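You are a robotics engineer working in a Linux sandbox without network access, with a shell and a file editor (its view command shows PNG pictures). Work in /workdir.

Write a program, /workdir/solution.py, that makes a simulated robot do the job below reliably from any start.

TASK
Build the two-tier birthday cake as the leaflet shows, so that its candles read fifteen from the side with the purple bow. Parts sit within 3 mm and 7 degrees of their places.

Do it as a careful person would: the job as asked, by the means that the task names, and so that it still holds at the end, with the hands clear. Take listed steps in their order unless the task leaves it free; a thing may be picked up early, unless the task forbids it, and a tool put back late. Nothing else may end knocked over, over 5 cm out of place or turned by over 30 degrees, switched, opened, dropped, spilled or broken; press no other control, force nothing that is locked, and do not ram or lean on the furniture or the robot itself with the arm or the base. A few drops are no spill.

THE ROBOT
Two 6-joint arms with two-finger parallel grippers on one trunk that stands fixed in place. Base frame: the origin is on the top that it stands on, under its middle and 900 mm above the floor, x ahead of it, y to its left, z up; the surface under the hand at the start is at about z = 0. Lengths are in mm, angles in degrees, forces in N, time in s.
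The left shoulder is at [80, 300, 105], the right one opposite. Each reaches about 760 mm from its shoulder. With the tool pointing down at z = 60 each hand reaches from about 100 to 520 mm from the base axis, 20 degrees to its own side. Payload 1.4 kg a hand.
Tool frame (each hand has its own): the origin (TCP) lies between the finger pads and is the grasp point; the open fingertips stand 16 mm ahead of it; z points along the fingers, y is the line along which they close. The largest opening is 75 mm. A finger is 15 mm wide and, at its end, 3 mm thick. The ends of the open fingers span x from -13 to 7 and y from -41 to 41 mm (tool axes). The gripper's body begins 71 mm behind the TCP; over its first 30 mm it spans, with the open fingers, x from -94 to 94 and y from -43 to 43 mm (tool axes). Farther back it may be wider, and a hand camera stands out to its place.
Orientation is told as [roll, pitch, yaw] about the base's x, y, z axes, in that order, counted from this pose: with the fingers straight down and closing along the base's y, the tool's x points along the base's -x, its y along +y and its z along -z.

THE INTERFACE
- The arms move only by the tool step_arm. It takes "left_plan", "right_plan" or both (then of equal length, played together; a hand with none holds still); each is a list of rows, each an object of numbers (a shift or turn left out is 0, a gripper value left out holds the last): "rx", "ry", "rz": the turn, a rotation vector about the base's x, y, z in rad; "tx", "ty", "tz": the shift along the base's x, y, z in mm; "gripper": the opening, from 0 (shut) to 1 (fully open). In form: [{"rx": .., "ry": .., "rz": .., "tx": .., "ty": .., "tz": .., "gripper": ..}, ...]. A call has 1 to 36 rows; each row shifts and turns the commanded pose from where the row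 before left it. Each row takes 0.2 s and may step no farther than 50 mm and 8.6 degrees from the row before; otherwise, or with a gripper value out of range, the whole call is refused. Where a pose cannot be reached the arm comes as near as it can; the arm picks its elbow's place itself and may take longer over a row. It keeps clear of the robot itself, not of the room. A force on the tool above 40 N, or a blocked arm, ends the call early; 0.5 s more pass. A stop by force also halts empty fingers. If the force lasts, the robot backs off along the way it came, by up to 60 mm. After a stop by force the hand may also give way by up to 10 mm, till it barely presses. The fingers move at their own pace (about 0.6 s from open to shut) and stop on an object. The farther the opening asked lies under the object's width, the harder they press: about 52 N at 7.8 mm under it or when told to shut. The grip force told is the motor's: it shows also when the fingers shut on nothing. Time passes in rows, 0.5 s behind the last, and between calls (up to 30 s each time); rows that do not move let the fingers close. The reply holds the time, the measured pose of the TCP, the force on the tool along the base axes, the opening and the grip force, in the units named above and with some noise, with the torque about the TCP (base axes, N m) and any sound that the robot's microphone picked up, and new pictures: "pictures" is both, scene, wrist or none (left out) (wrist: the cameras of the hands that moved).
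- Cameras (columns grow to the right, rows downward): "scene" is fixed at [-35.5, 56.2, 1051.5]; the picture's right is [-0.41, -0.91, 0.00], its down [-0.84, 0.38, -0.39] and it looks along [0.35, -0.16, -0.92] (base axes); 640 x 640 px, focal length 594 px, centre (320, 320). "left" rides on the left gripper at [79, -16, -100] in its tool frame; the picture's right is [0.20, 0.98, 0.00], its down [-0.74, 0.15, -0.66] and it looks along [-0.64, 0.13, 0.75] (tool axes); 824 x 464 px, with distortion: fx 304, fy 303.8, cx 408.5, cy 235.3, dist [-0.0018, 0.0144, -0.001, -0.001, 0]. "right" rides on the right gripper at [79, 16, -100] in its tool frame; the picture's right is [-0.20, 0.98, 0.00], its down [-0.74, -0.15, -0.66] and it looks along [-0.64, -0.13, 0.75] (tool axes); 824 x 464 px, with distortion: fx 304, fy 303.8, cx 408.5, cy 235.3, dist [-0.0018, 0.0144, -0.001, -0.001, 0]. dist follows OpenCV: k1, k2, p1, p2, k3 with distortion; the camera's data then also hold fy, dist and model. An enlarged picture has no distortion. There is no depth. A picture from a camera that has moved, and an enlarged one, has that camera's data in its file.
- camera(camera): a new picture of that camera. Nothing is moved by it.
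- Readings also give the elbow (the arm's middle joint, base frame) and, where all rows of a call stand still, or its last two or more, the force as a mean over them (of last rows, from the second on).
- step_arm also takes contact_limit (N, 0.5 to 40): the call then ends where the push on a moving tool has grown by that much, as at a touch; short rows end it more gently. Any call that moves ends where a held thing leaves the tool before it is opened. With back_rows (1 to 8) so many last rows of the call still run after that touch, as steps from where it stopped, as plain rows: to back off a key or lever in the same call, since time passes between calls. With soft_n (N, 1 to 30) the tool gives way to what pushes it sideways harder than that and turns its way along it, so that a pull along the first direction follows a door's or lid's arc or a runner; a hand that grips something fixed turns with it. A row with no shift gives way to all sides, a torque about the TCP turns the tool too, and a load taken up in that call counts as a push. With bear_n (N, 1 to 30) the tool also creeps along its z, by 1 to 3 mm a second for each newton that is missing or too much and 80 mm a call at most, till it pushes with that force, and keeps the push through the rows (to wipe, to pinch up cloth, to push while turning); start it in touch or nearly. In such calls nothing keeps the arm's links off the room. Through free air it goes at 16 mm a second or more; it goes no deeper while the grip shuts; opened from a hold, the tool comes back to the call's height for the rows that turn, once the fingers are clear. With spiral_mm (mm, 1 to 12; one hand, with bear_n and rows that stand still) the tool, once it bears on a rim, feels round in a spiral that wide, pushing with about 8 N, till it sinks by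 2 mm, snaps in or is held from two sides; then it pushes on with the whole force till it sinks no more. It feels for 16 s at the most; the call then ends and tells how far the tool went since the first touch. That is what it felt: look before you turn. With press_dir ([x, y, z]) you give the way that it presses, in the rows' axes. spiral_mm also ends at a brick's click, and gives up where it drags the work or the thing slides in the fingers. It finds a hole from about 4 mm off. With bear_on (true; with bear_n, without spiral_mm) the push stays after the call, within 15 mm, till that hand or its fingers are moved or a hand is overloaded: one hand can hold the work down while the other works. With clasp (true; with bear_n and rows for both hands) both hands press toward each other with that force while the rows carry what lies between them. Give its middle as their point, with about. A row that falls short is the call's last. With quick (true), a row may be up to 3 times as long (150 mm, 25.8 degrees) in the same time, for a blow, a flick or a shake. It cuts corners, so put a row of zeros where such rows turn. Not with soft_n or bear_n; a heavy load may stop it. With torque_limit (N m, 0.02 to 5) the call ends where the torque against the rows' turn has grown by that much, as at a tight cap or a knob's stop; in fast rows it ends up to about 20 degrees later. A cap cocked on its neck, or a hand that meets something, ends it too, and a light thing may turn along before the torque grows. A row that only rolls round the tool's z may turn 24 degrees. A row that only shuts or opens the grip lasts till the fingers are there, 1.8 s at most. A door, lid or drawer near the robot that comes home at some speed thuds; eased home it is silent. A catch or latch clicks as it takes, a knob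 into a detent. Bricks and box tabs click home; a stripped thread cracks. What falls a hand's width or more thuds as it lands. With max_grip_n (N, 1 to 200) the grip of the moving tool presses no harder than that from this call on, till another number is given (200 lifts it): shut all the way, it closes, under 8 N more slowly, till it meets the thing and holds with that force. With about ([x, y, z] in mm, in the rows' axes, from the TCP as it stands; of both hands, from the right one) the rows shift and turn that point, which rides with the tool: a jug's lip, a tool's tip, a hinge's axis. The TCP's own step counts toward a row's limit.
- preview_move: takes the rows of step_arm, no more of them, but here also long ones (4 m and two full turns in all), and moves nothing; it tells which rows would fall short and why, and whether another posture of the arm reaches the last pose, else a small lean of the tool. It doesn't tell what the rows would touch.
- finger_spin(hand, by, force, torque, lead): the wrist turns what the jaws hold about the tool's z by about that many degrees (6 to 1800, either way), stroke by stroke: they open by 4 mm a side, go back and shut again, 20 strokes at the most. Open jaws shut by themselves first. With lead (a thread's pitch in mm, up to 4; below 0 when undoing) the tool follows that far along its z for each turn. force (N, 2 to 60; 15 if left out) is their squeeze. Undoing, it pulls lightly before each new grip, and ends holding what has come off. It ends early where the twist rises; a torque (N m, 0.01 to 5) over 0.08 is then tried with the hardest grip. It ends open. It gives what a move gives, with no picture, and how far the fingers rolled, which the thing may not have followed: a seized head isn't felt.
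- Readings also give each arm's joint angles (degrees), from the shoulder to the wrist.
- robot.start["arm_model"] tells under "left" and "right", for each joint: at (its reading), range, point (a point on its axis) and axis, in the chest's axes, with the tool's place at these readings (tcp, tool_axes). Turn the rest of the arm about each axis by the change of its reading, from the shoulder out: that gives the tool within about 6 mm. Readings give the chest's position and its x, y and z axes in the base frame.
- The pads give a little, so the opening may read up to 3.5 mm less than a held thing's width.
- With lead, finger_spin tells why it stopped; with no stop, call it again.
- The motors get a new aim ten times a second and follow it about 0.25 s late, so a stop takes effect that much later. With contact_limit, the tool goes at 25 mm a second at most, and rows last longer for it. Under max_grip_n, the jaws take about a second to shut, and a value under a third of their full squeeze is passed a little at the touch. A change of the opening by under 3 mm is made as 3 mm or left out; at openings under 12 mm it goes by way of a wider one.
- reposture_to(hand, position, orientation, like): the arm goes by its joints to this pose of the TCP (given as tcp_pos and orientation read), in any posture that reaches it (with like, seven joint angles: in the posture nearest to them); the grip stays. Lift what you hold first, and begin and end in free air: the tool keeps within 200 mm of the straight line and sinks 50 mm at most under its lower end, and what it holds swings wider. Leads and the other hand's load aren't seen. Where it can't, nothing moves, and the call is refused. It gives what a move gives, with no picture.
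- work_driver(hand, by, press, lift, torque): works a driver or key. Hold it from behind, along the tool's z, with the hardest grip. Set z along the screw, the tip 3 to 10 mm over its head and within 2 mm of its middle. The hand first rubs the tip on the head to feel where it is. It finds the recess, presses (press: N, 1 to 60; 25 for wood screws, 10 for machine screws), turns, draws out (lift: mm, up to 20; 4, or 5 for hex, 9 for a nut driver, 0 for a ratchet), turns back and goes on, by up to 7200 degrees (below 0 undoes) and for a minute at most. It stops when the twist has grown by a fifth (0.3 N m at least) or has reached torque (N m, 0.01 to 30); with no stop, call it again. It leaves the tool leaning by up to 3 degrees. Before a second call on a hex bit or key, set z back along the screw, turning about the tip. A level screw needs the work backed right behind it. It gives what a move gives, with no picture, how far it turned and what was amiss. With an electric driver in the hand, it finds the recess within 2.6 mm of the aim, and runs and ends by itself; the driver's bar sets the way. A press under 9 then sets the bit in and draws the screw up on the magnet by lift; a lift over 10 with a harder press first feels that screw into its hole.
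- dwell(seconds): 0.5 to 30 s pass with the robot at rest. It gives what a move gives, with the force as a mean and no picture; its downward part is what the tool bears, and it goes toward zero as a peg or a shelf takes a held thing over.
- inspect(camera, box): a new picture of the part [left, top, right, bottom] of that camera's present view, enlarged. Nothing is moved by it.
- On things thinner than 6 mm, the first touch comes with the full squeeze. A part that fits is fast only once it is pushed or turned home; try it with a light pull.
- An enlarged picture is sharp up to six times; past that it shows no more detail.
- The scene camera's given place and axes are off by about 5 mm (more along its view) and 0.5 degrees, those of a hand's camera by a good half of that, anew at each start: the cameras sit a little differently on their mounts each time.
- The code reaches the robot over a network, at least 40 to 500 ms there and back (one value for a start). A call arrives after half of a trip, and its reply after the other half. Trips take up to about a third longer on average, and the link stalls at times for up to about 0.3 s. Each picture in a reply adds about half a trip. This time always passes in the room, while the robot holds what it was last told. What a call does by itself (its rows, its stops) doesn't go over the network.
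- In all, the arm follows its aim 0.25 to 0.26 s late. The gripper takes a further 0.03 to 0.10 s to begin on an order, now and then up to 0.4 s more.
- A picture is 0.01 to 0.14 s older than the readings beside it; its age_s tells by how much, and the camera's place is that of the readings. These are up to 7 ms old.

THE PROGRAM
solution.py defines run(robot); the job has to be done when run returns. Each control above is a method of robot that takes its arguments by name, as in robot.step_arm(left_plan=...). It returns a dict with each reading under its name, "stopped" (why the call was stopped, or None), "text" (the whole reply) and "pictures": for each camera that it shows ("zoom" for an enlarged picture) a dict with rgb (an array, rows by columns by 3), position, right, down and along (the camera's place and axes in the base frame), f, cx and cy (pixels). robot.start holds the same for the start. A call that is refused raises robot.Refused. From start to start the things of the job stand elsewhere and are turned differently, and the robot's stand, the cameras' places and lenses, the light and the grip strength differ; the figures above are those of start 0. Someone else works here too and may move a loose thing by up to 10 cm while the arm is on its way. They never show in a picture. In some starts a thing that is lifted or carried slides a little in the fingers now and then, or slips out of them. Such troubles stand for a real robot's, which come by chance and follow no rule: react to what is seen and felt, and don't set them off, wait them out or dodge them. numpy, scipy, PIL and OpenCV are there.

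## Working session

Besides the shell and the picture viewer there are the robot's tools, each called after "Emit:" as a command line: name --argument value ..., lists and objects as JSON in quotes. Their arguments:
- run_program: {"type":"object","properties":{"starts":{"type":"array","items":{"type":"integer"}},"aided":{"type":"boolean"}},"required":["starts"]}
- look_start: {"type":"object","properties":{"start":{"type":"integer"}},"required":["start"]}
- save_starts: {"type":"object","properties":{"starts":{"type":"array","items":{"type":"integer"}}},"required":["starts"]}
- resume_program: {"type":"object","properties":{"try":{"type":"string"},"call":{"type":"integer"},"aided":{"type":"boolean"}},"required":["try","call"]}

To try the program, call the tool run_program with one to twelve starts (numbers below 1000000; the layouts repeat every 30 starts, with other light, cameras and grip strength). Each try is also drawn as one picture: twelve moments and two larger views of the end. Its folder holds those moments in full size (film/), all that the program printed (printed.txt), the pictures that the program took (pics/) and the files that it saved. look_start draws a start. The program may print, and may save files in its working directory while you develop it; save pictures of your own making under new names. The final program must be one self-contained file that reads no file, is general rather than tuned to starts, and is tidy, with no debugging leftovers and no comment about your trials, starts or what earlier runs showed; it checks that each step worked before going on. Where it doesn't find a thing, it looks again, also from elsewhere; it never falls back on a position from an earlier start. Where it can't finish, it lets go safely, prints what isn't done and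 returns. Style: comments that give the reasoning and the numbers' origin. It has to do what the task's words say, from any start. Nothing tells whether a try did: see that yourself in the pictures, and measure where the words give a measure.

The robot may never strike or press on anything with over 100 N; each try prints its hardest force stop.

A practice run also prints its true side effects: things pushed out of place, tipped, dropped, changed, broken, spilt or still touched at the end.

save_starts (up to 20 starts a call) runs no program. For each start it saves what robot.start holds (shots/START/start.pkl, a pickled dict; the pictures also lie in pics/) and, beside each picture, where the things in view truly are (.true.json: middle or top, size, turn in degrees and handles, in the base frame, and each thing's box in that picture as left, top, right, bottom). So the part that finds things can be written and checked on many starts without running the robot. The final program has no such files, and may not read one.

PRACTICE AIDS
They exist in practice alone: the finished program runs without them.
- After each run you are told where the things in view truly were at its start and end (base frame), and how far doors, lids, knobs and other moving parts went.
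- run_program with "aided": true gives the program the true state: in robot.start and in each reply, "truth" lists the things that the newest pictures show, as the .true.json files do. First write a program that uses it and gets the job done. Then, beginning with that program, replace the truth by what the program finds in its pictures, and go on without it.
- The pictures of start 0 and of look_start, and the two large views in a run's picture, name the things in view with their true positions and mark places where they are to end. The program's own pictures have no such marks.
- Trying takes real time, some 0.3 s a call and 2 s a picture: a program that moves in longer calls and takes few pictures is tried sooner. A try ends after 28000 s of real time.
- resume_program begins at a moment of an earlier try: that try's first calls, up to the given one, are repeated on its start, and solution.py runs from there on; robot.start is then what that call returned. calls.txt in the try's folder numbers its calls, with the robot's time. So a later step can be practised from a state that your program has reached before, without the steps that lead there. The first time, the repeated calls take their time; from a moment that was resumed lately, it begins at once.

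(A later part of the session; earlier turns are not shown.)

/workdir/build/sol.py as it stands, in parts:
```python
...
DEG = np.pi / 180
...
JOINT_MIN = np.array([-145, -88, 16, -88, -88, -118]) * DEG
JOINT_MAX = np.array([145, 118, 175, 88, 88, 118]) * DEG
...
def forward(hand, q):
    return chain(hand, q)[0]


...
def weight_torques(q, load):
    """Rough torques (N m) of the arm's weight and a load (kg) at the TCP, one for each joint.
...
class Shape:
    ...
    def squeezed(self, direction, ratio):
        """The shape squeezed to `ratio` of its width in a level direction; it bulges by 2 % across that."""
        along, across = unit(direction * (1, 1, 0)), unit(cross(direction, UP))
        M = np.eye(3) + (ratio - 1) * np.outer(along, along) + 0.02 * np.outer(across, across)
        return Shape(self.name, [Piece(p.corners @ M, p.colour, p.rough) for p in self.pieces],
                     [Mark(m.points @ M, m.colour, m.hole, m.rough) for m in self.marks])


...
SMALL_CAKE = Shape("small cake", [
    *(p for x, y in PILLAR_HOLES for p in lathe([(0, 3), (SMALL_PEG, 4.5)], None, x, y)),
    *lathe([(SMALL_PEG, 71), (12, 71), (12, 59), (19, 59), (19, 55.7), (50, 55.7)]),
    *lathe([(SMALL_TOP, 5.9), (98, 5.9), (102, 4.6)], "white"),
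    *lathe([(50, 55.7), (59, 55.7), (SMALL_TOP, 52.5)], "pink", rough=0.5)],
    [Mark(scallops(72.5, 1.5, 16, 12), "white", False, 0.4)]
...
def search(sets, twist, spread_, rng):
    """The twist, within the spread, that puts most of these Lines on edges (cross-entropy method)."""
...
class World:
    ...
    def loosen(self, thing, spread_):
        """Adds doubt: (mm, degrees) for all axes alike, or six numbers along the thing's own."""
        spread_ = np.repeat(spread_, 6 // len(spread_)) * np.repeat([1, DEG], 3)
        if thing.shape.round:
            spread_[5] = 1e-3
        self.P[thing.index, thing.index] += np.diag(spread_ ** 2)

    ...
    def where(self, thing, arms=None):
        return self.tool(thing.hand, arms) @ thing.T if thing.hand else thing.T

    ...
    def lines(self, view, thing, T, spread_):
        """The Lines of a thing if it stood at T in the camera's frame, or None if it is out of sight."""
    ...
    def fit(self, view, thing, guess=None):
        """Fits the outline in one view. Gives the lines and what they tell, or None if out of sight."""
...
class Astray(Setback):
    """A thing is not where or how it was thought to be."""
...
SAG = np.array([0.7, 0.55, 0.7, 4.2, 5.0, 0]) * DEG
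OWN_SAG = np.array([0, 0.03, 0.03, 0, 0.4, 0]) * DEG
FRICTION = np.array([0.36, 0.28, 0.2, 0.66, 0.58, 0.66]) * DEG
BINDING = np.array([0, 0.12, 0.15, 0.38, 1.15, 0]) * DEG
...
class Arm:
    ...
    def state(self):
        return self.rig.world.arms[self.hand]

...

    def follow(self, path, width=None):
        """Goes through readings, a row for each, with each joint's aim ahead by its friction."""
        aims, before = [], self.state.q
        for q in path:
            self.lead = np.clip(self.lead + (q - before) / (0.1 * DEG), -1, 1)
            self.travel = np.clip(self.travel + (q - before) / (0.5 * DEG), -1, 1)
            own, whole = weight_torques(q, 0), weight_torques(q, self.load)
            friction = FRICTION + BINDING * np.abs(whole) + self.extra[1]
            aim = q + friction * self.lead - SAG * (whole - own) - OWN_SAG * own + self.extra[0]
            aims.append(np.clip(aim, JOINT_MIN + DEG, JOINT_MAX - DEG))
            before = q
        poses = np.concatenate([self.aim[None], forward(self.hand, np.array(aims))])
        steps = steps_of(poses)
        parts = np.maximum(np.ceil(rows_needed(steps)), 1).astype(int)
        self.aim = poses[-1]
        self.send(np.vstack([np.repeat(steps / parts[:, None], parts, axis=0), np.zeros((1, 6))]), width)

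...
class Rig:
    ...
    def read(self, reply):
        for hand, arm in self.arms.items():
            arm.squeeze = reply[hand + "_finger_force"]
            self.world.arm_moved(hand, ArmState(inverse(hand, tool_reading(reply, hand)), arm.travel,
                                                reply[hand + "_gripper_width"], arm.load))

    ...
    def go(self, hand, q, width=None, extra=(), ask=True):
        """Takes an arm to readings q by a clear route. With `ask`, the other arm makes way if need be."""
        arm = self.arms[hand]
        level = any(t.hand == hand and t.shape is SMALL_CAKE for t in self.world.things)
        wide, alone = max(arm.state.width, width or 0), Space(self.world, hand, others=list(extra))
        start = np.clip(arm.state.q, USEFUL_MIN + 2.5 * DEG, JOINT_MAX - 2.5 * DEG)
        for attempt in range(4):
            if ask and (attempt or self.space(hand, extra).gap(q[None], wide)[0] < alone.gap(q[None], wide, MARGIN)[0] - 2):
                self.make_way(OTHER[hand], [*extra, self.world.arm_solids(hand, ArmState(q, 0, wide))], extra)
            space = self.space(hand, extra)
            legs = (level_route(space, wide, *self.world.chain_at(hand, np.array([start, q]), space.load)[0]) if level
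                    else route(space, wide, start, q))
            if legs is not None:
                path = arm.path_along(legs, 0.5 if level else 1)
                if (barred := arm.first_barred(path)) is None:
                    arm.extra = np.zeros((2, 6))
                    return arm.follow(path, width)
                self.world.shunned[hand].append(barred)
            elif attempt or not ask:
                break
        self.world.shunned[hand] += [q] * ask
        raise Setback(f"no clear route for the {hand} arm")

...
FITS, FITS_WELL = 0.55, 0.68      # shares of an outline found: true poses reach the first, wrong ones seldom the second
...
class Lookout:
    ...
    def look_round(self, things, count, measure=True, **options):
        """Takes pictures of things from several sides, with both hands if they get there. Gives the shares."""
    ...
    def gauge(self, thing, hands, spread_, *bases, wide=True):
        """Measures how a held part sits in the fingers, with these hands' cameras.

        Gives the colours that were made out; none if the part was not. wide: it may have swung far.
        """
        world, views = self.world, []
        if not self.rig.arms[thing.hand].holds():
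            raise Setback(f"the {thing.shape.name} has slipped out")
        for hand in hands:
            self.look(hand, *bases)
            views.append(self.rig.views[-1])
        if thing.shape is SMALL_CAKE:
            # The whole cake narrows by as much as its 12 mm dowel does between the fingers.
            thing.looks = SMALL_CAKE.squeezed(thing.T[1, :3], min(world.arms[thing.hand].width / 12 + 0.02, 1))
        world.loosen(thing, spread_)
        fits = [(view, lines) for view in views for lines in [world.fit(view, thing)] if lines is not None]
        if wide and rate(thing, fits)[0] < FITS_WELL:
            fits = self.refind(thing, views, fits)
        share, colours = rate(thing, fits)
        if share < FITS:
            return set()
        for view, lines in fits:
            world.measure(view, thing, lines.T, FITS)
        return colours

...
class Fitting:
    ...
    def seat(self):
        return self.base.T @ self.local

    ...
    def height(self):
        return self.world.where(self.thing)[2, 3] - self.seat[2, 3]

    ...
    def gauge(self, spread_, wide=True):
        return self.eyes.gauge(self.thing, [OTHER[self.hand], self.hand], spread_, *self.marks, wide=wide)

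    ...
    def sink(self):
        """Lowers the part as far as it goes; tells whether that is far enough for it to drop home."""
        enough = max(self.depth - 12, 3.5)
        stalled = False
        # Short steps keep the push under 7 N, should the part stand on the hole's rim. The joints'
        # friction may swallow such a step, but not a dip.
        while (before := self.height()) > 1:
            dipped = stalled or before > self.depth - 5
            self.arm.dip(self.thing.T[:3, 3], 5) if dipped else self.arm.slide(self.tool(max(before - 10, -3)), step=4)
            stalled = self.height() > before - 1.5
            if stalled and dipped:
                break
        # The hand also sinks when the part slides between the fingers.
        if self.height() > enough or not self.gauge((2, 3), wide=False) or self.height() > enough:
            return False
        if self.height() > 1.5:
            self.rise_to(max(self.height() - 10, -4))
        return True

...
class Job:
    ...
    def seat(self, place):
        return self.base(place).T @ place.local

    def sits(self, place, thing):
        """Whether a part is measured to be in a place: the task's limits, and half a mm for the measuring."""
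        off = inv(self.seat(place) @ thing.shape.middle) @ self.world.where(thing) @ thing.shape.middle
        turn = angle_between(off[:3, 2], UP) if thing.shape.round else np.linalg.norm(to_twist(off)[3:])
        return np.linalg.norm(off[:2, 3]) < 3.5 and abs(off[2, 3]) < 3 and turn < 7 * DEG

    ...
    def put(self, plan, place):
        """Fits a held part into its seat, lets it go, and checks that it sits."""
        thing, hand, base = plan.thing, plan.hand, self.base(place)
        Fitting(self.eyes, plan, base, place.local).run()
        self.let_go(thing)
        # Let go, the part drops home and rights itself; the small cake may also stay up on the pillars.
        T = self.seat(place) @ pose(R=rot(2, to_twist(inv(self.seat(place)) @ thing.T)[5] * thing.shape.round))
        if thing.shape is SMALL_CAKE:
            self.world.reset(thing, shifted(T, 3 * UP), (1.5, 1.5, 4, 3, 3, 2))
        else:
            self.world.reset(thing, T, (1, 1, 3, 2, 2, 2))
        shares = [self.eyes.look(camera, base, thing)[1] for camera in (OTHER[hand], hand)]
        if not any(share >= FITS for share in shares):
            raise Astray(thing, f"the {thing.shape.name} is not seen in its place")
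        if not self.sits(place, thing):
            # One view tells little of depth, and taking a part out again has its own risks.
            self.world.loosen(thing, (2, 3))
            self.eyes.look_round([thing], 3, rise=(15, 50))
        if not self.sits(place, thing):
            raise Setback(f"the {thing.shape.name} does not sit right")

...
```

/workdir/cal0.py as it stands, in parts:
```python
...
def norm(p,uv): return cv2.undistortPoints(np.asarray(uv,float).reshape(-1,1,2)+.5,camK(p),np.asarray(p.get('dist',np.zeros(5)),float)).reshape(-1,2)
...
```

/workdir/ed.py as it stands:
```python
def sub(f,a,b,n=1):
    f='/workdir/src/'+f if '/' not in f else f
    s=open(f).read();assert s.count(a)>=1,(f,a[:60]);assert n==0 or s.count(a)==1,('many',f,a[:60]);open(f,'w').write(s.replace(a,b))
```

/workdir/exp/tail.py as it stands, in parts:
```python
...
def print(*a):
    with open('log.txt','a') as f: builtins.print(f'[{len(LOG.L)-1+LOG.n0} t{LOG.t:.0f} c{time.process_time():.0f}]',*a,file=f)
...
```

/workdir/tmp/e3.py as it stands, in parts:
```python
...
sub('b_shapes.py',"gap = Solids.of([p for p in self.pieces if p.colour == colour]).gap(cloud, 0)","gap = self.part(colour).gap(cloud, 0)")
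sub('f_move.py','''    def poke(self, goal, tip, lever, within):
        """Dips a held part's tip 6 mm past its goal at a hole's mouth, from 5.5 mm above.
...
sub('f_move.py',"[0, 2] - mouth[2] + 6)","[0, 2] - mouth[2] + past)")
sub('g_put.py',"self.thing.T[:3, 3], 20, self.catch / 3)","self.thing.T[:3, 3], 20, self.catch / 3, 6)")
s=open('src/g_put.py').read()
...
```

```bash
cd /workdir; cat src/d_find.py; cat rp.py
```

```text
# ---------------------------------------------------------------- finding things

ON_TABLE = (8, 8, 0.2, 0.1, 0.1, 4)     # the doubt about a flat thing just found: it cannot tip or float


def spot_big_cake(world, view):
    """The large cake in the camera's frame, up to quarter turns, from the holes in its top."""
    pink = likeness(cv2.GaussianBlur(view.rgb, (0, 0), 0.7) / view.cast, "pink") > 0.5
    contours, tree = cv2.findContours(pink.astype(np.uint8), cv2.RETR_CCOMP, cv2.CHAIN_APPROX_NONE)
    spots = []
    for contour, links in zip(contours, tree[0] if contours else ()):
        if links[3] >= 0 and len(contour) > 12:
            centre, (short, long_), _ = cv2.fitEllipse(contour)
            if short > 0.25 * long_ and abs(cv2.contourArea(contour) / (np.pi * short * long_ / 4) - 1) < 0.1:
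                spots.append(centre)
    if len(spots) < 6:
        return None
    camera, rays = world.camera(view), view.rays(spots)
    down = rays @ camera[:3, :3].T
    rays, down = rays[down[:, 2] < -0.1], down[down[:, 2] < -0.1]
    on_top = (camera[:3, 3] + down * ((BIG_TOP - camera[2, 3]) / down[:, 2:])) @ (1, 1j, 0)
    holes = np.array([(x, y, BIG_TOP) for x, y in PILLAR_HOLES + sum(ROSE_HOLES.values(), [])])
    model, best = holes @ (1, 1j, 0), None
    # Any two spots may be neighbouring pillar holes; the other holes have to bear that out.
    for a, b in itertools.permutations(on_top, 2):
        turn = (b - a) / (model[1] - model[0])
        if 0.75 < abs(turn) < 1.3:
            apart = np.abs((a + (model - model[0]) * turn)[:, None] - on_top)
            cost = np.minimum(apart.min(1), 14).sum()
            if (apart.min(1) < 14).sum() >= 6 and (best is None or cost < best[0]):
                best = cost, apart.min(1) < 14, apart.argmin(1), a - model[0] * turn, np.angle(turn)
    if best is None:
        return None
    _, found, match, centre, yaw = best
    start = to_twist(inv(camera) @ pose((centre.real, centre.imag, 0), rot(2, yaw)))
    _, turn, shift = cv2.solvePnP(holes[found], rays[match[found], :2].copy(), np.eye(3), None,
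                                  start[3:].copy(), start[:3].copy(), True)
    T = from_twist(np.r_[shift.ravel(), turn.ravel()])
    seen = apply(T, holes[found])
    return T if np.abs(seen / seen[:, 2:] - rays[match[found]]).max() * view.f[0] < 2 else None


def quarter_turn_nearest(T, like):
    return T @ pose(R=rot(2, np.round(to_twist(inv(T) @ like)[5] / (np.pi / 2)) * np.pi / 2))


def upright(T):
    return pose((T[0, 3], T[1, 3], 0), rot(2, np.arctan2(T[1, 0] - T[0, 1], T[0, 0] + T[1, 1])))


class Votes:
    """Tells how far the views that see a point agree that it has a colour."""

    def __init__(self, world, views):
        self.views = []
        boards = world.named(*BOARDS.values())
        for view in views:
            camera = world.camera(view)
            # The depth of the known solids, with and without the boards, at every sixth pixel.
            coarse = np.stack(np.meshgrid(*(np.arange(0, n + 5, 6) for n in view.size)), -1)
            rays = unit(view.rays(coarse)) @ camera[:3, :3].T
            depth, other = (np.minimum(solids.first_hit(camera[:3, 3], rays, 2), 5000).reshape(coarse.shape[:2])
                            for solids in (world.blockers(view), world.blockers(view, boards)))
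            # The cakes, the leaflet and the arms have the parts' colours too: a vote for a point
            # in front of them counts little.
            worth = np.where(other < np.minimum(depth + 1, 5000), 0.15, 1)
            self.views.append((view, camera.astype(np.float32), np.dstack([depth, worth]).astype(np.float32)))

    def at(self, colours, points):
        """For each colour the least and the most share at the points.

        Half a view is added that doubts the colour, or grants it: where little is seen, neither
        a part nor free space is believed.
        """
        flat = points.reshape(-1, points.shape[-2], 3).astype(np.float32)
        sums = np.zeros((len(colours), 2) + flat.shape[:2], np.float32)
        for view, camera, known in self.views:
            local = (flat - camera[:3, 3]) @ camera[:3, :3]
            pixels = view.pixels(local)
            shown = view.shows(pixels)
            if not shown.any():
                continue
            distance = np.sqrt(np.einsum("ijk,ijk->ij", local, local))
            depth, worth = cv2.split(cv2.remap(known, pixels / 6, None, cv2.INTER_NEAREST))
            shown &= distance < depth + 6
            weight, worth, rgb = np.minimum(1, 450 / distance[shown]), worth[shown], view.colours(pixels)[shown]
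            for (ayes, total), colour in zip(sums, colours):
                like = likeness(rgb, colour)
                ayes[shown] += weight * like * worth
                total[shown] += weight * (1 - like * (1 - worth))
        return [((ayes + np.float32([0, 0.25])[:, None, None]) / (total + 0.5)).reshape((2,) + points.shape[:-1])
                for ayes, total in sums]

    def contrast(self, colour, T, inside, outside):
        """For poses T, how much more of the colour the inside points have than the outside ones."""
        least, most = self.at([colour], apply(T, np.vstack([inside, outside])))[0]
        return least[..., :len(inside)].mean(-1) - most[..., len(inside):].mean(-1)

    def blobs(self, colours, low, high, cell, size):
        """For each colour the middles of its blobs of about this size in a box, the clearest first."""
        cells = np.stack(np.meshgrid(*(np.arange(a, b + 0.01, cell, dtype=np.float32) for a, b in zip(low, high)),
                                     indexing="ij"), -1)
        found = {}
        for colour, (least, most) in zip(colours, self.at(colours, cells)):
            clear = (ndimage.gaussian_filter(least, size / 5 / cell) - 0.7 * ndimage.gaussian_filter(most, 0.8 * size / cell))
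            peaks = (clear == ndimage.maximum_filter(clear, int(1.5 * size / cell))) & (clear > 0.08)
            found[colour] = cells[peaks][np.argsort(-clear[peaks])].astype(float)
        return found


def find_flat(votes, colour, rim, xs, ys):
    """The level pose, facing the robot within 25 degrees, that has the colour just inside a rim."""
    inward = unit(rim.mean(0) - rim)
    best, steps = np.zeros(3), (xs, ys, np.arange(-24, 25, 8))
    for _ in range(2):
        tries = best + np.stack(np.meshgrid(*steps), -1).reshape(-1, 3)
        T = pose(tries * (1, 1, 0), rot(2, np.pi + tries[:, 2] * DEG))
        merit = votes.contrast(colour, T, rim + 14 * inward, rim - 14 * inward)
        best, steps = tries[merit.argmax()], (np.arange(-15, 16, 3), np.arange(-15, 16, 3), np.arange(-6, 6.1, 1.5))
    return T[merit.argmax()], merit.max()


def recalibrate(world, fits):
    """Learns all anew from earlier fits: the arms' errors are too large for one linear step."""
    for thing in world.things:
        world.reset(thing, upright(thing.T), (30, 30, 0.2, 0.1, 0.1, 8))
    world.forget_arms()
    for view, thing, T in fits:
        world.measure(view, thing, T)


def find_landmarks(world, views):
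    """Finds the large cake, the boards and the leaflet and, from their looks, the arms' errors."""
    spotted = [(view, T) for view in views for T in [spot_big_cake(world, view)] if T is not None]
    if not spotted:
        return None
    places = np.array([(world.camera(view) @ T)[:3, 3] for view, T in spotted])
    view, T = spotted[np.linalg.norm(places - np.median(places, axis=0), axis=1).argmin()]
    cake = world.add(BIG_CAKE, upright(world.camera(view) @ T), ON_TABLE)
    expected = [world.seen_from(view, cake)[0] for view, _ in spotted]
    fits = [(view, cake, quarter_turn_nearest(T, near)) for (view, T), near in zip(spotted, expected)
            if np.linalg.norm(T[:3, 3] - near[:3, 3]) < 120]
    for _ in range(2):
        recalibrate(world, fits)

    votes = Votes(world, views)
    plank = border([(140, -130, 10), (140, 130, 10), (-140, 130, 10), (-140, -130, 10)], 45)
    searches = [(BOARDS[hand], "wood", plank, np.arange(160, 600, 20), SIDE[hand] * np.arange(60, 600, 20))
                for hand in HANDS]
    searches.append((LEAFLET, "white", border(PAGE, 60), np.arange(400, 700, 20), np.arange(-450, 250, 20)))
    for shape, *search in searches:
        T, merit = find_flat(votes, *search)
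        if merit > 0.25:
            world.add(shape, T, ON_TABLE)
    for _ in range(2):
        fitted = {(view, thing) for view, thing, _ in fits}
        for view, thing in itertools.product(views, world.things):
            lines = None if (view, thing) in fitted else world.measure(view, thing, need=0.6)
            if lines is not None and lines.share >= 0.6:
                fits.append((view, thing, lines.T))
        recalibrate(world, fits)
    return cake


# Points on the four corners of the bow's loops, above and below the ribbon that runs all round.
BOW = np.array([(101.5 * np.cos(a * DEG), 101.5 * np.sin(a * DEG), z) for z in (26, 42) for a in (-12, -9, 9, 12)])


def bow_shares(world, views, cake):
    """For each quarter turn of the large cake, how purple the bow's place is and how well it is seen."""
    points = apply(cake.T @ pose(R=rot(2, np.arange(4) * np.pi / 2)), BOW)
    outward, purple, seen = unit((points - cake.T[:3, 3]) * (1, 1, 0)), np.zeros(4), np.zeros(4)
    for view in views:
        camera = world.camera(view)
        pixels = view.pixels(apply(inv(camera), points))
        free = ~world.blockers(view, [cake]).hide(camera[:3, 3], points.reshape(-1, 3), 3).reshape(4, -1)
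        weight = view.shows(pixels) * free * np.clip(3 * (unit(camera[:3, 3] - points) * outward).sum(-1) - 0.3, 0, 1)
        purple += (weight * likeness(view.colours(pixels), "purple")).reshape(4, 2, -1).mean(2).min(1)
        seen += weight.mean(1)
    return purple / (seen + 0.05), seen


def find_upright(votes, colour, inside, outside, low, high):
    """The place on the table or a board at which a round, upright thing's colour stands out most."""
    best, steps = np.zeros(3), [np.arange(a, b + 1, 12) for a, b in zip(low, high)]
    for _ in range(2):
        tries = best + np.stack(np.meshgrid(*steps), -1).reshape(-1, 3)
        merit = votes.contrast(colour, pose(tries), inside, outside)
        best, steps = tries[merit.argmax()], [np.arange(-12, 13, 2)] * 2 + [np.arange(-6, 7, 3) * (high[2] > low[2])]
    return pose(best), merit.max()


def find_bottle(world, views):
    """The open bottle is clear: only its label, 90 to 135 mm up, shows where it stands."""
    T, merit = find_upright(Votes(world, views), "label", np.vstack([circle(22, z, n=8) for z in (100, 120)]),
                            np.vstack([circle(46, z, n=8) for z in (100, 120)]), (400, -100, 0), (760, 640, 0))
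    return world.add(BOTTLE, T, ON_TABLE) if merit > 0.17 else None


def find_small_cake(world, views, low, high):
    """Finds the small cake by its pink top, and its turn by the two dark slots in that."""
    votes, rings = Votes(world, views), (circle(47, SMALL_TOP - 3, n=12), circle(64, SMALL_TOP + 1, n=12))
    rough, merit = find_upright(votes, "pink", *rings, low, high)
    if merit < 0.25:
        return
    slots = np.array([(x, y + k, SMALL_TOP) for x, y in SLOTS.values() for k in (-3, 0, 3)])
    beside, doubt = np.vstack([slots + (k, 0, 0) for k in (-8, 8)]), (3, 3, 3, 1, 1, 4)
    near = np.stack(np.meshgrid([-3, 0, 3], [-3, 0, 3], [-3, 0, 3]), -1).reshape(-1, 1, 3)

    def turned(T):
        tries = (shifted(T, near) @ pose(R=rot(2, np.arange(0, 360, 4) * DEG))).reshape(-1, 4, 4)
        return tries[votes.contrast("icing", tries, beside, slots).argmax()]

    def best_of(poses):
        fits = []
        for T in poses:
            cake = world.add(SMALL_CAKE, T, doubt)
            fits.append((line_up(world, views, cake)[0], cake.T))
            world.remove(cake)
        return max(fits, key=lambda fit: fit[0])

    # In few views the colour tells little of its height, and its plate fits as well one scallop of 16 further on.
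    T = best_of(turned(find_upright(votes, "pink", *rings, *(rough[:3, 3] + [(-12, -12, rise), (12, 12, rise)]))[0])
                for rise in (0, 7, -7, 14))[1]
    share, T = best_of([turned(T), *(T @ pose(R=rot(2, np.array([0, 1, -1]) * np.pi / 8)))])
    if share + merit / 2 > 0.6:
        world.add(SMALL_CAKE, T, doubt).score = share + merit / 2


def colour_merit(votes, supports, shape, T):
    """For poses T, how far the shape's colours lie inside it and not round it.

    A hundredth is taken off for each mm, beyond the models' roughness, that it floats or sinks in.
    """
    corners = apply(T, shape.corners[::max(1, len(shape.corners) // 30)])
    gap = corners[..., 2].min(-1)
    unrest = np.maximum(-gap - 3, 0) + np.maximum(np.minimum(gap, supports.gap(corners, 0).min(-1)) - 4, 0)
    return np.mean([votes.contrast(colour, T, *points) for colour, points in shape.samples.items()], axis=0) - 0.01 * unrest


def guesses(world, votes, supports, shape, blob, likely):
    """A few unlike poses near a blob that suit the shape's colours."""
    merit = functools.partial(colour_merit, votes, supports, shape)
    turns = frame(spread(80), (0.36, 0.48, 0.8))
    if not shape.round:
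        turns = np.concatenate([turns[::3] @ rot(2, a) for a in np.arange(0, 360, 45) * DEG])
    heights = next(iter(shape.samples.values()))[0][:, 2]
    anchors, centre = np.arange(0, np.ptp(heights) - 10, 16), (heights.min() + heights.max()) / 2

    def tries_with(turns):
        return np.concatenate([pose(blob, turns) @ pose((0, 0, -z)) for z in anchors + centre - anchors.mean()])

    def improved(T, turn):
        for size in (1, 0.7, 0.4):
            twists = world.rng.standard_normal((80, 6)) * size * np.r_[3, 3, 5, turn, turn, 1.5 * turn]
            near = np.concatenate([T[None], shape.moved(T, twists)])
            T = near[merit(near).argmax()]
        return T

    tries = tries_with(turns)
    merits = merit(tries)
    best, found = merits.max(), []
    while len(found) < 3 and merits.max() > max(0.1, best - 0.2):
        T = tries[merits.argmax()]
        apart = angle_between(tries[:, :3, 2], T[:3, 2])
        merits[np.maximum(apart, angle_between(tries[:, :3, 0], T[:3, 0]) * (not shape.round)) < 50 * DEG] = 0
        found.append(improved(T, 10 * DEG))
    if found:
        # Most parts look much the same upside down.
        found.append(found[0] @ pose((0, 0, 2 * centre), rot(0, np.pi)))
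        tries = tries_with(likely)
        found.append(improved(tries[merit(tries).argmax()], 0))
    return found


def line_up(world, views, thing):
    """Moves a roughly known thing onto its outlines in several views at once; learns nothing yet.

    Gives the share of its outline that is found there, and the fit in each view.
    """
    ranked = []
    for view in views:
        T, _, spread_ = world.seen_from(view, thing)
        lines = world.lines(view, thing, T, spread_)
        if lines is not None:
            ranked.append((lines.count / lines.whole / np.linalg.norm(T[:3, 3]), view, lines))
    ranked = sorted(ranked, key=lambda r: -r[0])[:6]
    if not ranked:
        return 0, []
    doubt = world.P[thing.index, thing.index].copy()
    thing.T = thing.shape.moved(thing.T, search([r[2] for r in ranked], np.zeros(6), doubt, world.rng))
    sets = [world.lines(view, thing, world.seen_from(view, thing)[0], doubt / 9) for _, view, _ in ranked]
    thing.T = thing.shape.moved(thing.T, search([s for s in sets if s is not None], np.zeros(6), doubt / 9, world.rng))
    world.reset(thing, thing.T, (0.7, 1.5))
    fits = [(view, lines) for _, view, _ in ranked for lines in [world.fit(view, thing)] if lines is not None]
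    world.P[thing.index, thing.index] = doubt
    # As with the votes, a doubting half view is added.
    return sum(lines.share for _, lines in fits) / (len(fits) + 0.5), fits


TABLE = (70, -660, 6), (740, 580, 100)      # the box in which loose things can lie within reach
SURE = 0.92          # a score that true finds nearly always reach, and wrong ones nearly never


def is_free(solids, shape, T):
    """Whether a shape's top part lies clear of the solids: its lower end may stick in a hole."""
    return (solids.gap(apply(T, next(iter(shape.samples.values()))[0]), 0) < 0).mean() < 0.35


def find_parts(world, views, wanted, low, high, likely, ghosts=()):
    """Looks for these shapes in a box and adds those that it finds, one for each entry at most.

    likely: the turns that a part most likely has. ghosts: points where a close look found none.
    """
    def tested(shape, T):
        # The colours tell least about where a part lies along its own axis.
        thing = world.add(shape, T, (3, 3, 7, 8, 8, 8))
        share = line_up(world, views, thing)[0]
        world.remove(thing)
        return share + colour_merit(votes, known, shape, thing.T[None])[0] / 2, shape, thing.T

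    def rank(fit):
        """Of two good fits the one with a likely turn comes first."""
        return fit[0] + 0.1 * (np.abs(likely - fit[2][:3, :3]).max((1, 2)).min() < 0.2)

    colours = {shape: next(iter(shape.samples)) for shape in wanted}
    blobs, added = Votes(world, views).blobs(list(set(colours.values())), low, high, 6, 20), []
    for colour in dict.fromkeys(colours.values()):
        shapes = [shape for shape in wanted if colours[shape] == colour]
        votes, known, found, sure = Votes(world, views), Solids.join(world.solids()), [], []
        for blob in blobs[colour][:8 + 3 * len(shapes)]:
            if len(sure) == len(shapes) or Solids.join([known] + sure).gap(blob[None], 0)[0] < 2:
                continue
            here = [tested(shape, T) for shape in dict.fromkeys(shapes) for T in guesses(world, votes, known, shape, blob, likely)]
            # The search is a random one: going on from the best fit often finds a better.
            for _ in range(3):
                here += [tested(shape, T) for score, shape, T in sorted(here, key=rank)[-1:] if score > 0.5]
            found += here
            sure += [shape.solids.at(T) for score, shape, T in sorted(here, key=rank)[-1:]
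                     if score > SURE and is_free(Solids.join([known] + sure), shape, T)]
        for score, shape, T in sorted(found, key=rank, reverse=True):
            doubted = any(np.linalg.norm((T @ shape.middle)[:3, 3] - ghost) < 25 for ghost in ghosts)
            if score > (SURE if doubted else 0.6) and shape in shapes and is_free(Solids.join(world.solids()), shape, T):
                shapes.remove(shape)
                added.append(world.add(shape, T, (2, 5)))
                added[-1].score = score
    return added
# replay helpers: run the present code against the logged replies of a run
from dv import *
import sol
_t=open('/workdir/exp/tail.py').read()
_t=_t.split('_measure=')[0].replace('def print','def print_')
_t=_t.replace(",BOTTLE_CAP)",")")
exec(_t)
class End(Exception): pass
class Fake:
    class Refused(Exception): pass
    def __init__(s,L,n,stop=None): s.L=L;s.n=n;s.start=L[0][2];s.stop=stop;s.truth=[]
    def __getattr__(s,name):
        if name.startswith('__'): raise AttributeError(name)
        def f(**k):
            s.n+=1
            if s.n>=len(s.L) or (s.stop and s.n>s.stop): raise End
            n,kk,r=s.L[s.n]
            if n!=name or ('pictures' in kk)!=('pictures' in k): raise End(f'diverged at {s.n}: {n} {name}')
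            if r['pictures']: s.truth=r.get('truth',[])
            return r
        return f
def resume(run,n,stop=None,f=None):
    global LOG
    L=loadrun(run);LOG=Fake(L,n,stop)
    job=Un(open(f'/workdir/runs/{run}/'+(f or f'ck{n}.pkl'),'rb')).load()
    return job,LOG
def show(w,view,things,s=1.5):
    im=None
    for t in things:
        l=w.fit(view,t)
        if l is not None: im=draw(view,l,im,s);print(t.shape.name,'share %.2f n%d/%d'%(l.share,l.count,l.whole),(l.twist*[1,1,1,57,57,57]).round(1))
        else: print(t.shape.name,'none')
    return im if im is not None else draw(view,None,None,s)
def save(ims,cols=2):
    if os.path.exists('/workdir/tmp/a.png'): os.remove('/workdir/tmp/a.png')
    ims=list(ims)
    while len(ims)%cols: ims.append(np.zeros_like(ims[0]))
    Image.fromarray(np.vstack([np.hstack(ims[i:i+cols]) for i in range(0,len(ims),cols)])).save('/workdir/tmp/a.png')
def stateat(L,n):
    st={}
    for _,k,r in L[:n+1]:
        if 'left_tcp_pos' in r:
            for h in HANDS:
                q=inverse(h,tool_reading(r,h));tr=np.zeros(6)
                if h in st: tr=np.clip(st[h].travel+(q-st[h].q)/(.5*DEG),-1,1)
                st[h]=ArmState(q,tr,r[h+'_gripper_width'])
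    return st
def scaled(shape,M):
    ms=[]
    for m in shape.marks:
        k=Mark(m.points@M,m.colour,True,m.rough)
        if (k.outward*m.outward).sum()<0: k.outward=-k.outward
        ms.append(k)
    s=Shape(shape.name,[Piece(p.corners@M,p.colour,p.rough) for p in shape.pieces],ms);s.middle=shape.middle
    return s
def fitscale(w,v,t,d,ratios,others=(1,),sp=(1.5,1.5,1.5,2,2,2)):
    out=[];P=w.P.copy();w.loosen(t,sp);e=cross(d,UP)
    for r in ratios:
        for o in others:
            t.shape=scaled(SMALL_CAKE,np.eye(3)-(1-r)*np.outer(d,d)-(1-o)*np.outer(e,e));l=w.fit(v,t)
            if l is not None:
                res=np.sqrt(np.average(np.minimum(l.edges**2,2)))
                out.append((round(l.share,2),round(r,3),o,l))
    t.shape=SMALL_CAKE;w.P=P
    return sorted(out,key=lambda x:-x[0])
```

```bash
cd /workdir; cat > tmp/put_stats.py <<'E'
import glob,re,collections
R=collections.defaultdict(list)
for f in sorted(glob.glob('runs/027_*/log.txt')):
    L=open(f).read().split('\n')
    for i,l in enumerate(L):
        if '] let go' in l:
            s=[]
            for m in L[i+1:i+12]:
                if '  see' in m and 'large' not in m:
                    x=re.search(r'see (\w) (.*?) +(left|right)? *(0\.\d\d|1\.00) n(\d+)/(\d+).*err \[(.*?)\]',m)
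                    if x: s.append((x[2],x[1],float(x[4]),round(max(abs(float(v)) for v in x[7].split()))))
                elif '  see' not in m: break
            if s: R[s[-1][0]].append((f[14:17],l.split()[0],[(a[2],a[3]) for a in s if a[0]==s[-1][0]]))
for k,v in R.items():
    print(k)
    for r in v:
        if len(r[2])<2 or min(a[0] for a in r[2])<.62 or max(a[1] for a in r[2])>3: print('  ',r)
    print('  n',len(v))
E
python3 tmp/put_stats.py
```

```text
pillar
   ('190', '[196', [(0.97, 1), (0.6, 1)])
  n 47
yellow rose
  n 21
red rose
   ('195', '[390', [(0.97, 1)])
  n 21
small cake
   ('183', '[702', [(0.29, 9), (0.45, 9)])
   ('183', '[898', [(0.43, 1)])
   ('185', '[664', [(0.43, 2)])
   ('185', '[713', [(0.77, 4)])
   ('195', '[556', [(0.79, 2)])
   ('195', '[1240', [(0.6, 4)])
   ('198', '[511', [(0.93, 2)])
   ('200', '[585', [(0.95, 2)])
   ('209', '[557', [(0.41, 15), (0.34, 15)])
  n 13
crown
   ('184', '[890', [(0.18, 22), (0.7, 20)])
  n 4
candle 1
   ('198', '[975', [(0.9, 8)])
  n 2
candle 5
  n 2
```

```bash
cd /workdir; cat > tmp/e1.py <<'E'
import sys;sys.path.insert(0,'/workdir')
from ed import sub
sub('g_look.py','''        if thing.shape is SMALL_CAKE:
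            # The whole cake narrows by as much as its 12 mm dowel does between the fingers.
            thing.looks = SMALL_CAKE.squeezed(thing.T[1, :3], min(world.arms[thing.hand].width / 12 + 0.02, 1))
        world.loosen(thing, spread_)
        fits = [(view, lines) for view in views for lines in [world.fit(view, thing)] if lines is not None]
''','''        world.loosen(thing, spread_)
        # The whole small cake narrows about as much as its 12 mm dowel does between the fingers.
        ratios = np.unique(np.minimum(world.arms[thing.hand].width / 12 + np.linspace(-0.01, 0.05, 5), 1))
        options = []
        for thing.looks in [SMALL_CAKE.squeezed(thing.T[1, :3], r) for r in ratios] if thing.shape is SMALL_CAKE else [thing.shape]:
            options.append((thing.looks, [(view, lines) for view in views for lines in [world.fit(view, thing)] if lines]))
        thing.looks, fits = max(options, key=lambda option: sum(lines.share for _, lines in option[1]))
''')
sub('f_move.py','''    def follow(self, path, width=None):
        """Goes through readings, a row for each, with each joint's aim ahead by its friction."""
        aims, before = [], self.state.q
''','''    def aim_for(self, q):
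        """The joints' aims that bring them to readings q: ahead by their friction, and up by their sag."""
        own, whole = weight_torques(q, 0), weight_torques(q, self.load)
        friction = FRICTION + BINDING * np.abs(whole) + self.extra[1]
        aim = q + friction * self.lead - SAG * (whole - own) - OWN_SAG * own + self.extra[0]
        return np.clip(aim, JOINT_MIN + DEG, JOINT_MAX - DEG)

    def check_aim(self, wanted):
        """Near the other arm the robot may cut a move short without a word, and its aim stays behind too.

        Friction and sag account for a miss of 2 degrees at most.
        """
        if np.abs(self.state.q - wanted).max() > 2.1 * DEG:
            self.aim = forward(self.hand, self.aim_for(self.state.q))

    def follow(self, path, width=None):
        """Goes through readings, a row for each."""
        aims, before = [], self.state.q
''')
sub('f_move.py','''            own, whole = weight_torques(q, 0), weight_torques(q, self.load)
            friction = FRICTION + BINDING * np.abs(whole) + self.extra[1]
            aim = q + friction * self.lead - SAG * (whole - own) - OWN_SAG * own + self.extra[0]
            aims.append(np.clip(aim, JOINT_MIN + DEG, JOINT_MAX - DEG))
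''','''            aims.append(self.aim_for(q))
''')
sub('f_move.py','''                    return arm.follow(path, width)
''','''                    arm.follow(path, width)
                    return arm.check_aim(path[-1])
''')
sub('g_put.py','''        # The hand also sinks when the part slides between the fingers.
        if self.height() > enough or not self.gauge((2, 3), wide=False) or self.height() > enough:
            return False
''','''        # The hand also sinks when the part slides between the fingers, or down beside its seat.
        if (self.height() > enough or not self.gauge((2, 3), wide=False) or self.height() > enough
                or np.linalg.norm((self.world.where(self.thing) - self.seat)[:2, 3]) > self.catch + 4):
            return False
''')
sub('h_job.py','''        if not any(share >= FITS for share in shares):
            raise Astray(thing, f"the {thing.shape.name} is not seen in its place")
        if not self.sits(place, thing):
            # One view tells little of depth, and taking a part out again has its own risks.
            self.world.loosen(thing, (2, 3))
            self.eyes.look_round([thing], 3, rise=(15, 50))
        if not self.sits(place, thing):
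''','''        if not (np.min(shares) >= FITS and self.sits(place, thing)):
            # One view tells little of depth, and taking a part out again has its own risks.
            self.world.loosen(thing, (2, 3))
            shares += [share for share, in self.eyes.look_round([thing], 3, rise=(15, 50))]
        if np.greater_equal(shares, FITS).sum() <= np.less(shares, FITS).sum():
            raise Astray(thing, f"the {thing.shape.name} is not seen in its place")
        if not self.sits(place, thing):
''')
E
python3 tmp/e1.py; python3 build.py; python3 tmp/names.py build/sol.py; grep -n "class Lines" -A3 src/c_vision.py | head; sed -n '/^def candle/,/^CANDLES/p' src/b_shapes.py; grep -n "CANDLE" src/b_shapes.py
```

```text
unused local key in genexpr
unused local key in genexpr
unused local colour in part
unused local M in squeezed
unused local colour in lathe
unused local x in lathe
unused local y in lathe
unused local rough in lathe
unused local step in border
unused local width in gripper_solids
unused local k in genexpr
unused local shapes in named
unused local without in solids
unused local arms in solids
unused local plank in find_landmarks
unused local votes in colour_merit
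unused local turns in tries_with
unused local tested in find_parts
unused local tree in grow
unused local spins in present
unused local other in crowding
unused local width in crowding
unused local world in ways_on
unused local seat in ways_on
unused local light in plan_pick
unused local turned in plan_pick
unused local then in plan_pick
unused local at in path_along
unused local known in find_missing
unused local step in open_places
unused globals ['FINGER', 'RAIL_HOLES', '_', 'run', 'x', 'y']
unknown attrs ['Refused', 'equations', 'preview_move', 'reposture_to', 'start', 'step_arm', 'vertices']
unused methods []
unused attrs ['edges', 'surprise']
118:class Lines:
119-    """Short lines across a shape's outline in one view, scored for where the true edge lies."""
120-
121-    def __init__(self, view, shape, T, hidden, spread_):
154:        pieces.append(Piece([(x, y, z + CANDLE_PEG) for y, z in np.vstack([b + cap, a - cap]) for x in (-6, 6)],
170:BIG_TOP, SMALL_TOP, SMALL_PEG, CANDLE_PEG = 80.0, 62.0, 8.0, 18.0
194:BLADE = box((-1.8, 1.8), (-5, 5), (0, CANDLE_PEG))
195:CANDLES = {
```

```bash
cd /workdir; cat src/b_shapes.py | sed -n '95,242p'
```

```text
        self.radius = np.linalg.norm(corners - self.middle[:3, 3], axis=1).max()

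    def part(self, colour):
        which = [p.colour == colour for p in self.pieces]
        return Solids(self.solids.planes[which], self.solids.centres[which], self.solids.radii[which])

    def samples(self):
        """For each colour, the top's first, some points that have it and some just beside them."""
        cloud = np.random.default_rng(0).uniform(self.corners.min(0) - 9, self.corners.max(0) + 9, (20000, 3))
        clear, found = self.solids.gap(cloud, 0) > 3, {}
        for colour in dict.fromkeys(p.colour for p in self.pieces[::-1] if p.colour):
            gap = self.part(colour).gap(cloud, 0)
            found[colour] = cloud[gap < -1.2][:20], cloud[clear & (gap < 8)][:24]
        return found

    def skin(self):
        """Up to 60 corners, spread over the shape, that stand for it in tests of clearance."""
        corners = np.vstack([p.corners for p in self.pieces])
        chosen, apart = [], np.linalg.norm(corners - corners.mean(0), axis=1)
        while len(chosen) < 60 and apart.max() > 11:
            chosen.append(corners[apart.argmax()])
            apart = np.minimum(apart, np.linalg.norm(corners - chosen[-1], axis=1))
        return np.array(chosen)

    def moved(self, T, twist):
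        """Poses T changed by twists in the shape's own axes, about its middle."""
        return T @ self.middle @ from_twist(twist) @ inv(self.middle)

    def squeezed(self, direction, ratio):
        """The shape squeezed to `ratio` of its width in a level direction; it bulges by 2 % across that."""
        along, across = unit(direction * (1, 1, 0)), unit(cross(direction, UP))
        M = np.eye(3) + (ratio - 1) * np.outer(along, along) + 0.02 * np.outer(across, across)
        return Shape(self.name, [Piece(p.corners @ M, p.colour, p.rough) for p in self.pieces],
                     [Mark(m.points @ M, m.colour, m.hole, m.rough) for m in self.marks])


def circle(radius, z, x=0.0, y=0.0, n=FACETS):
    a = 2 * np.pi * np.arange(n) / n
    return np.c_[x + radius * np.cos(a), y + radius * np.sin(a), np.full(n, z)]


def lathe(profile, colour=None, x=0.0, y=0.0, rough=0.15):
    """A stack of cones through (z, radius) pairs; 1.004 makes the facets straddle the circle."""
    return [Piece(np.vstack([circle(1.004 * r0, z0, x, y), circle(1.004 * r1, z1, x, y)]), colour, rough)
            for (z0, r0), (z1, r1) in zip(profile, profile[1:]) if z1 > z0]


def box(xs, ys, zs, colour=None, rough=0.15):
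    return [Piece(list(itertools.product(xs, ys, zs)), colour, rough)]


def stroke(path):
    """A candle's digit: lines 8 mm wide through (y, z above the digit's foot), 12 mm deep."""
    pieces = []
    for a, b in zip(np.array(path, float), np.array(path[1:], float)):
        turn = np.arctan2(b[1] - a[1], b[0] - a[0]) + np.linspace(-90, 90, 6) * DEG
        cap = 4.1 * np.c_[np.cos(turn), np.sin(turn)]
        pieces.append(Piece([(x, y, z + CANDLE_PEG) for y, z in np.vstack([b + cap, a - cap]) for x in (-6, 6)],
                            "purple", 0.3))
    return pieces


def border(corners, step):
    corners = np.array(corners, float)
    return np.vstack([np.linspace(a, b, int(np.linalg.norm(b - a) / step) + 2)[1:-1]
                      for a, b in zip(corners, np.roll(corners, -1, 0))])


def scallops(radius, depth, count, z):
    ring = circle(1, 0, n=8 * count)
    return ring * (radius + depth * np.cos(count * np.arctan2(ring[:, 1:2], ring[:, :1]))) + (0, 0, z)


BIG_TOP, SMALL_TOP, SMALL_PEG, CANDLE_PEG = 80.0, 62.0, 8.0, 18.0
PILLAR_HOLES = [(31.9 * a, 31.9 * b) for a in (1, -1) for b in (1, -1)]
ROSE_HOLES = {"yellow rose": [(78.8, 0.0), (-78.8, 0.0)], "red rose": [(0.0, 78.8), (0.0, -78.8)]}
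SLOTS = {"candle 1": (30.0, -18.0), "candle 5": (30.0, 18.0)}

BIG_CAKE = Shape("large cake", lathe([(0, 120), (3, 120), (3, 106), (12, 106), (12, 101), (BIG_TOP, 101)]), [
    *(Mark(circle(8, BIG_TOP, x, y), "icing", rough=0.5) for x, y in PILLAR_HOLES),
    *(Mark(circle(4, BIG_TOP, x, y, 12), "icing", rough=0.5) for holes in ROSE_HOLES.values() for x, y in holes),
    Mark(circle(119.8, 3.5, n=120), "gold", False, 0.7)])
PILLAR = Shape("pillar", lathe([(0, 3.5), (7, 7), (32, 7), (32, 12), (37, 12), (42, 9), (80, 9), (85, 12), (94, 12)],
                               "white"), round_=True)
ROSES = {name: Shape(name, lathe([(0, 1), (5, 2.55), (24, 2.55)], "green")
                     + lathe([(24, 7), (33, 15), (37, 15), (47, 7.5)], name.split()[0], rough=RAGGED), round_=True)
         for name in ROSE_HOLES}
SMALL_CAKE = Shape("small cake", [
    *(p for x, y in PILLAR_HOLES for p in lathe([(0, 3), (SMALL_PEG, 4.5)], None, x, y)),
    *lathe([(SMALL_PEG, 71), (12, 71), (12, 59), (19, 59), (19, 55.7), (50, 55.7)]),
    *lathe([(SMALL_TOP, 5.9), (98, 5.9), (102, 4.6)], "white"),
    *lathe([(50, 55.7), (59, 55.7), (SMALL_TOP, 52.5)], "pink", rough=0.5)],
    [Mark(scallops(72.5, 1.5, 16, 12), "white", False, 0.4)]
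    + [Mark(border([(x + 2.3 * a, y + 5.3 * b, SMALL_TOP) for a, b in ((1, 1), (-1, 1), (-1, -1), (1, -1))], 1.6), "icing")
       for x, y in SLOTS.values()])
CROWN = Shape("crown", lathe([(0, 9.6), (39, 9.6), (46, 15), (58, 16)], "gold", rough=0.25) + lathe([(58, 16), (70, 19)]),
              round_=True)
BLADE = box((-1.8, 1.8), (-5, 5), (0, CANDLE_PEG))
CANDLES = {
    "candle 1": Shape("candle 1", BLADE + stroke([(-7.4, 4), (7.4, 4)]) + stroke([(0.6, 4), (0.6, 42.2), (-8.2, 34.3)])),
    "candle 5": Shape("candle 5", BLADE + stroke([(8, 42.2), (-6, 42.2), (-6.7, 25.6), (-1, 27.4), (6, 24.7), (9.3, 16),
                                                 (6.5, 7.4), (-0.5, 4), (-5.5, 5.5), (-9.2, 9)]))}

PLANK = box((-139.3, 139.3), (-129.3, 129.3), (0, 9), "wood", 0.7)
RAIL_HOLES = (-93, -31, 31, 93)
BOARDS = {
    "left": Shape("trimmings board",
                  PLANK + box((-78, -42), (-120, 120), (9, 44)) + box((42, 78), (-120, 120), (9, 36)),
                  [Mark(circle(r, z, x, y, n), "wood", rough=0.3)
                   for x, z, r, n in ((-60, 43.5, 7.6, 20), (60, 35.4, 3.3, 12)) for y in RAIL_HOLES]),
    "right": Shape("tier board", PLANK + box((83, 117), (-112, 17), (10, 30)) + lathe([(10, 5), (30, 5)], None, 100, 85)
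                   + box((-96, 5), (-77, -63), (10, 30)) + box((-96, 5), (23, 37), (10, 30)))}
PAGE = [(96, -210, 3), (96, 210, 3), (-54, 210, 265), (-54, -210, 265)]
LEAFLET = Shape("leaflet", [Piece(PAGE + [(-97, y, 0) for y in (-210, 210)])],
                [Mark(border(PAGE, 9), "white", False, 1.5)])
BOTTLE = Shape("bottle", lathe([(0, 33), (165, 33), (212, 15)]), round_=True)


def finger_part(*sections):
    """From sections (z, least x, greatest x, thickness); y counts from the finger's inner face."""
    return Piece([(x, y, z) for z, x0, x1, thick in sections for x in (x0, x1) for y in (0, thick)])


FINGER_SECTIONS = [(16, -1, 5, 2.5), (4, -12, 7, 5.5), (-28, -40, 8, 15), (-42, -62, 8, 30), (-64, -62, 8, 30)]
FINGER = [finger_part(*FINGER_SECTIONS[:3]), finger_part(*FINGER_SECTIONS[2:]),
          finger_part((-42, -62, -60, 30), (-48, -97, -60, 20), (-60, -97, -60, 20))]
FINGERS = {s: Solids.of([Piece(p.corners * (1, s, 1)) for p in FINGER]) for s in (1, -1)}
PALM = Solids.of(box((-95, 6), (-47, 47), (-84, -54)) + lathe([(-195, 30), (-80, 30)], None, -44))
LENS = {hand: Solids.of(box((72, 102), (-18 * s - 14, -18 * s + 14), (-126, -96))
                        + box((-20, 80), (-20 * s, 6 * s), (-120, -106))) for hand, s in SIDE.items()}
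LINK = {length: Solids.of(lathe([(-35, 38), (length + 35, 38)])) for length in (UPPER_ARM, FOREARM, WRIST_LINK)}


def gripper_solids(hand, width, with_camera=True):
    sets = [FINGERS[s].at(pose((0, s * width / 2, 0))) for s in (1, -1)] + [PALM]
    return Solids.join(sets + [LENS[hand]] * with_camera)


def arm_solids(hand, q, width, with_camera=True):
    tool, points = chain(hand, q)
    across = rot(2, q[0])[:, 1]
    sets = [gripper_solids(hand, width, with_camera).at(tool)]
    sets += [link.at(pose(a, frame(b - a, across))) for link, a, b in zip(LINK.values(), points, points[1:])]
    outward = cross(points[2] - points[3], across)
    sets.append(LINK[WRIST_LINK].at(pose(points[3] - unit(outward) * 10, frame(-outward, across))))
    return Solids.join(sets)
```

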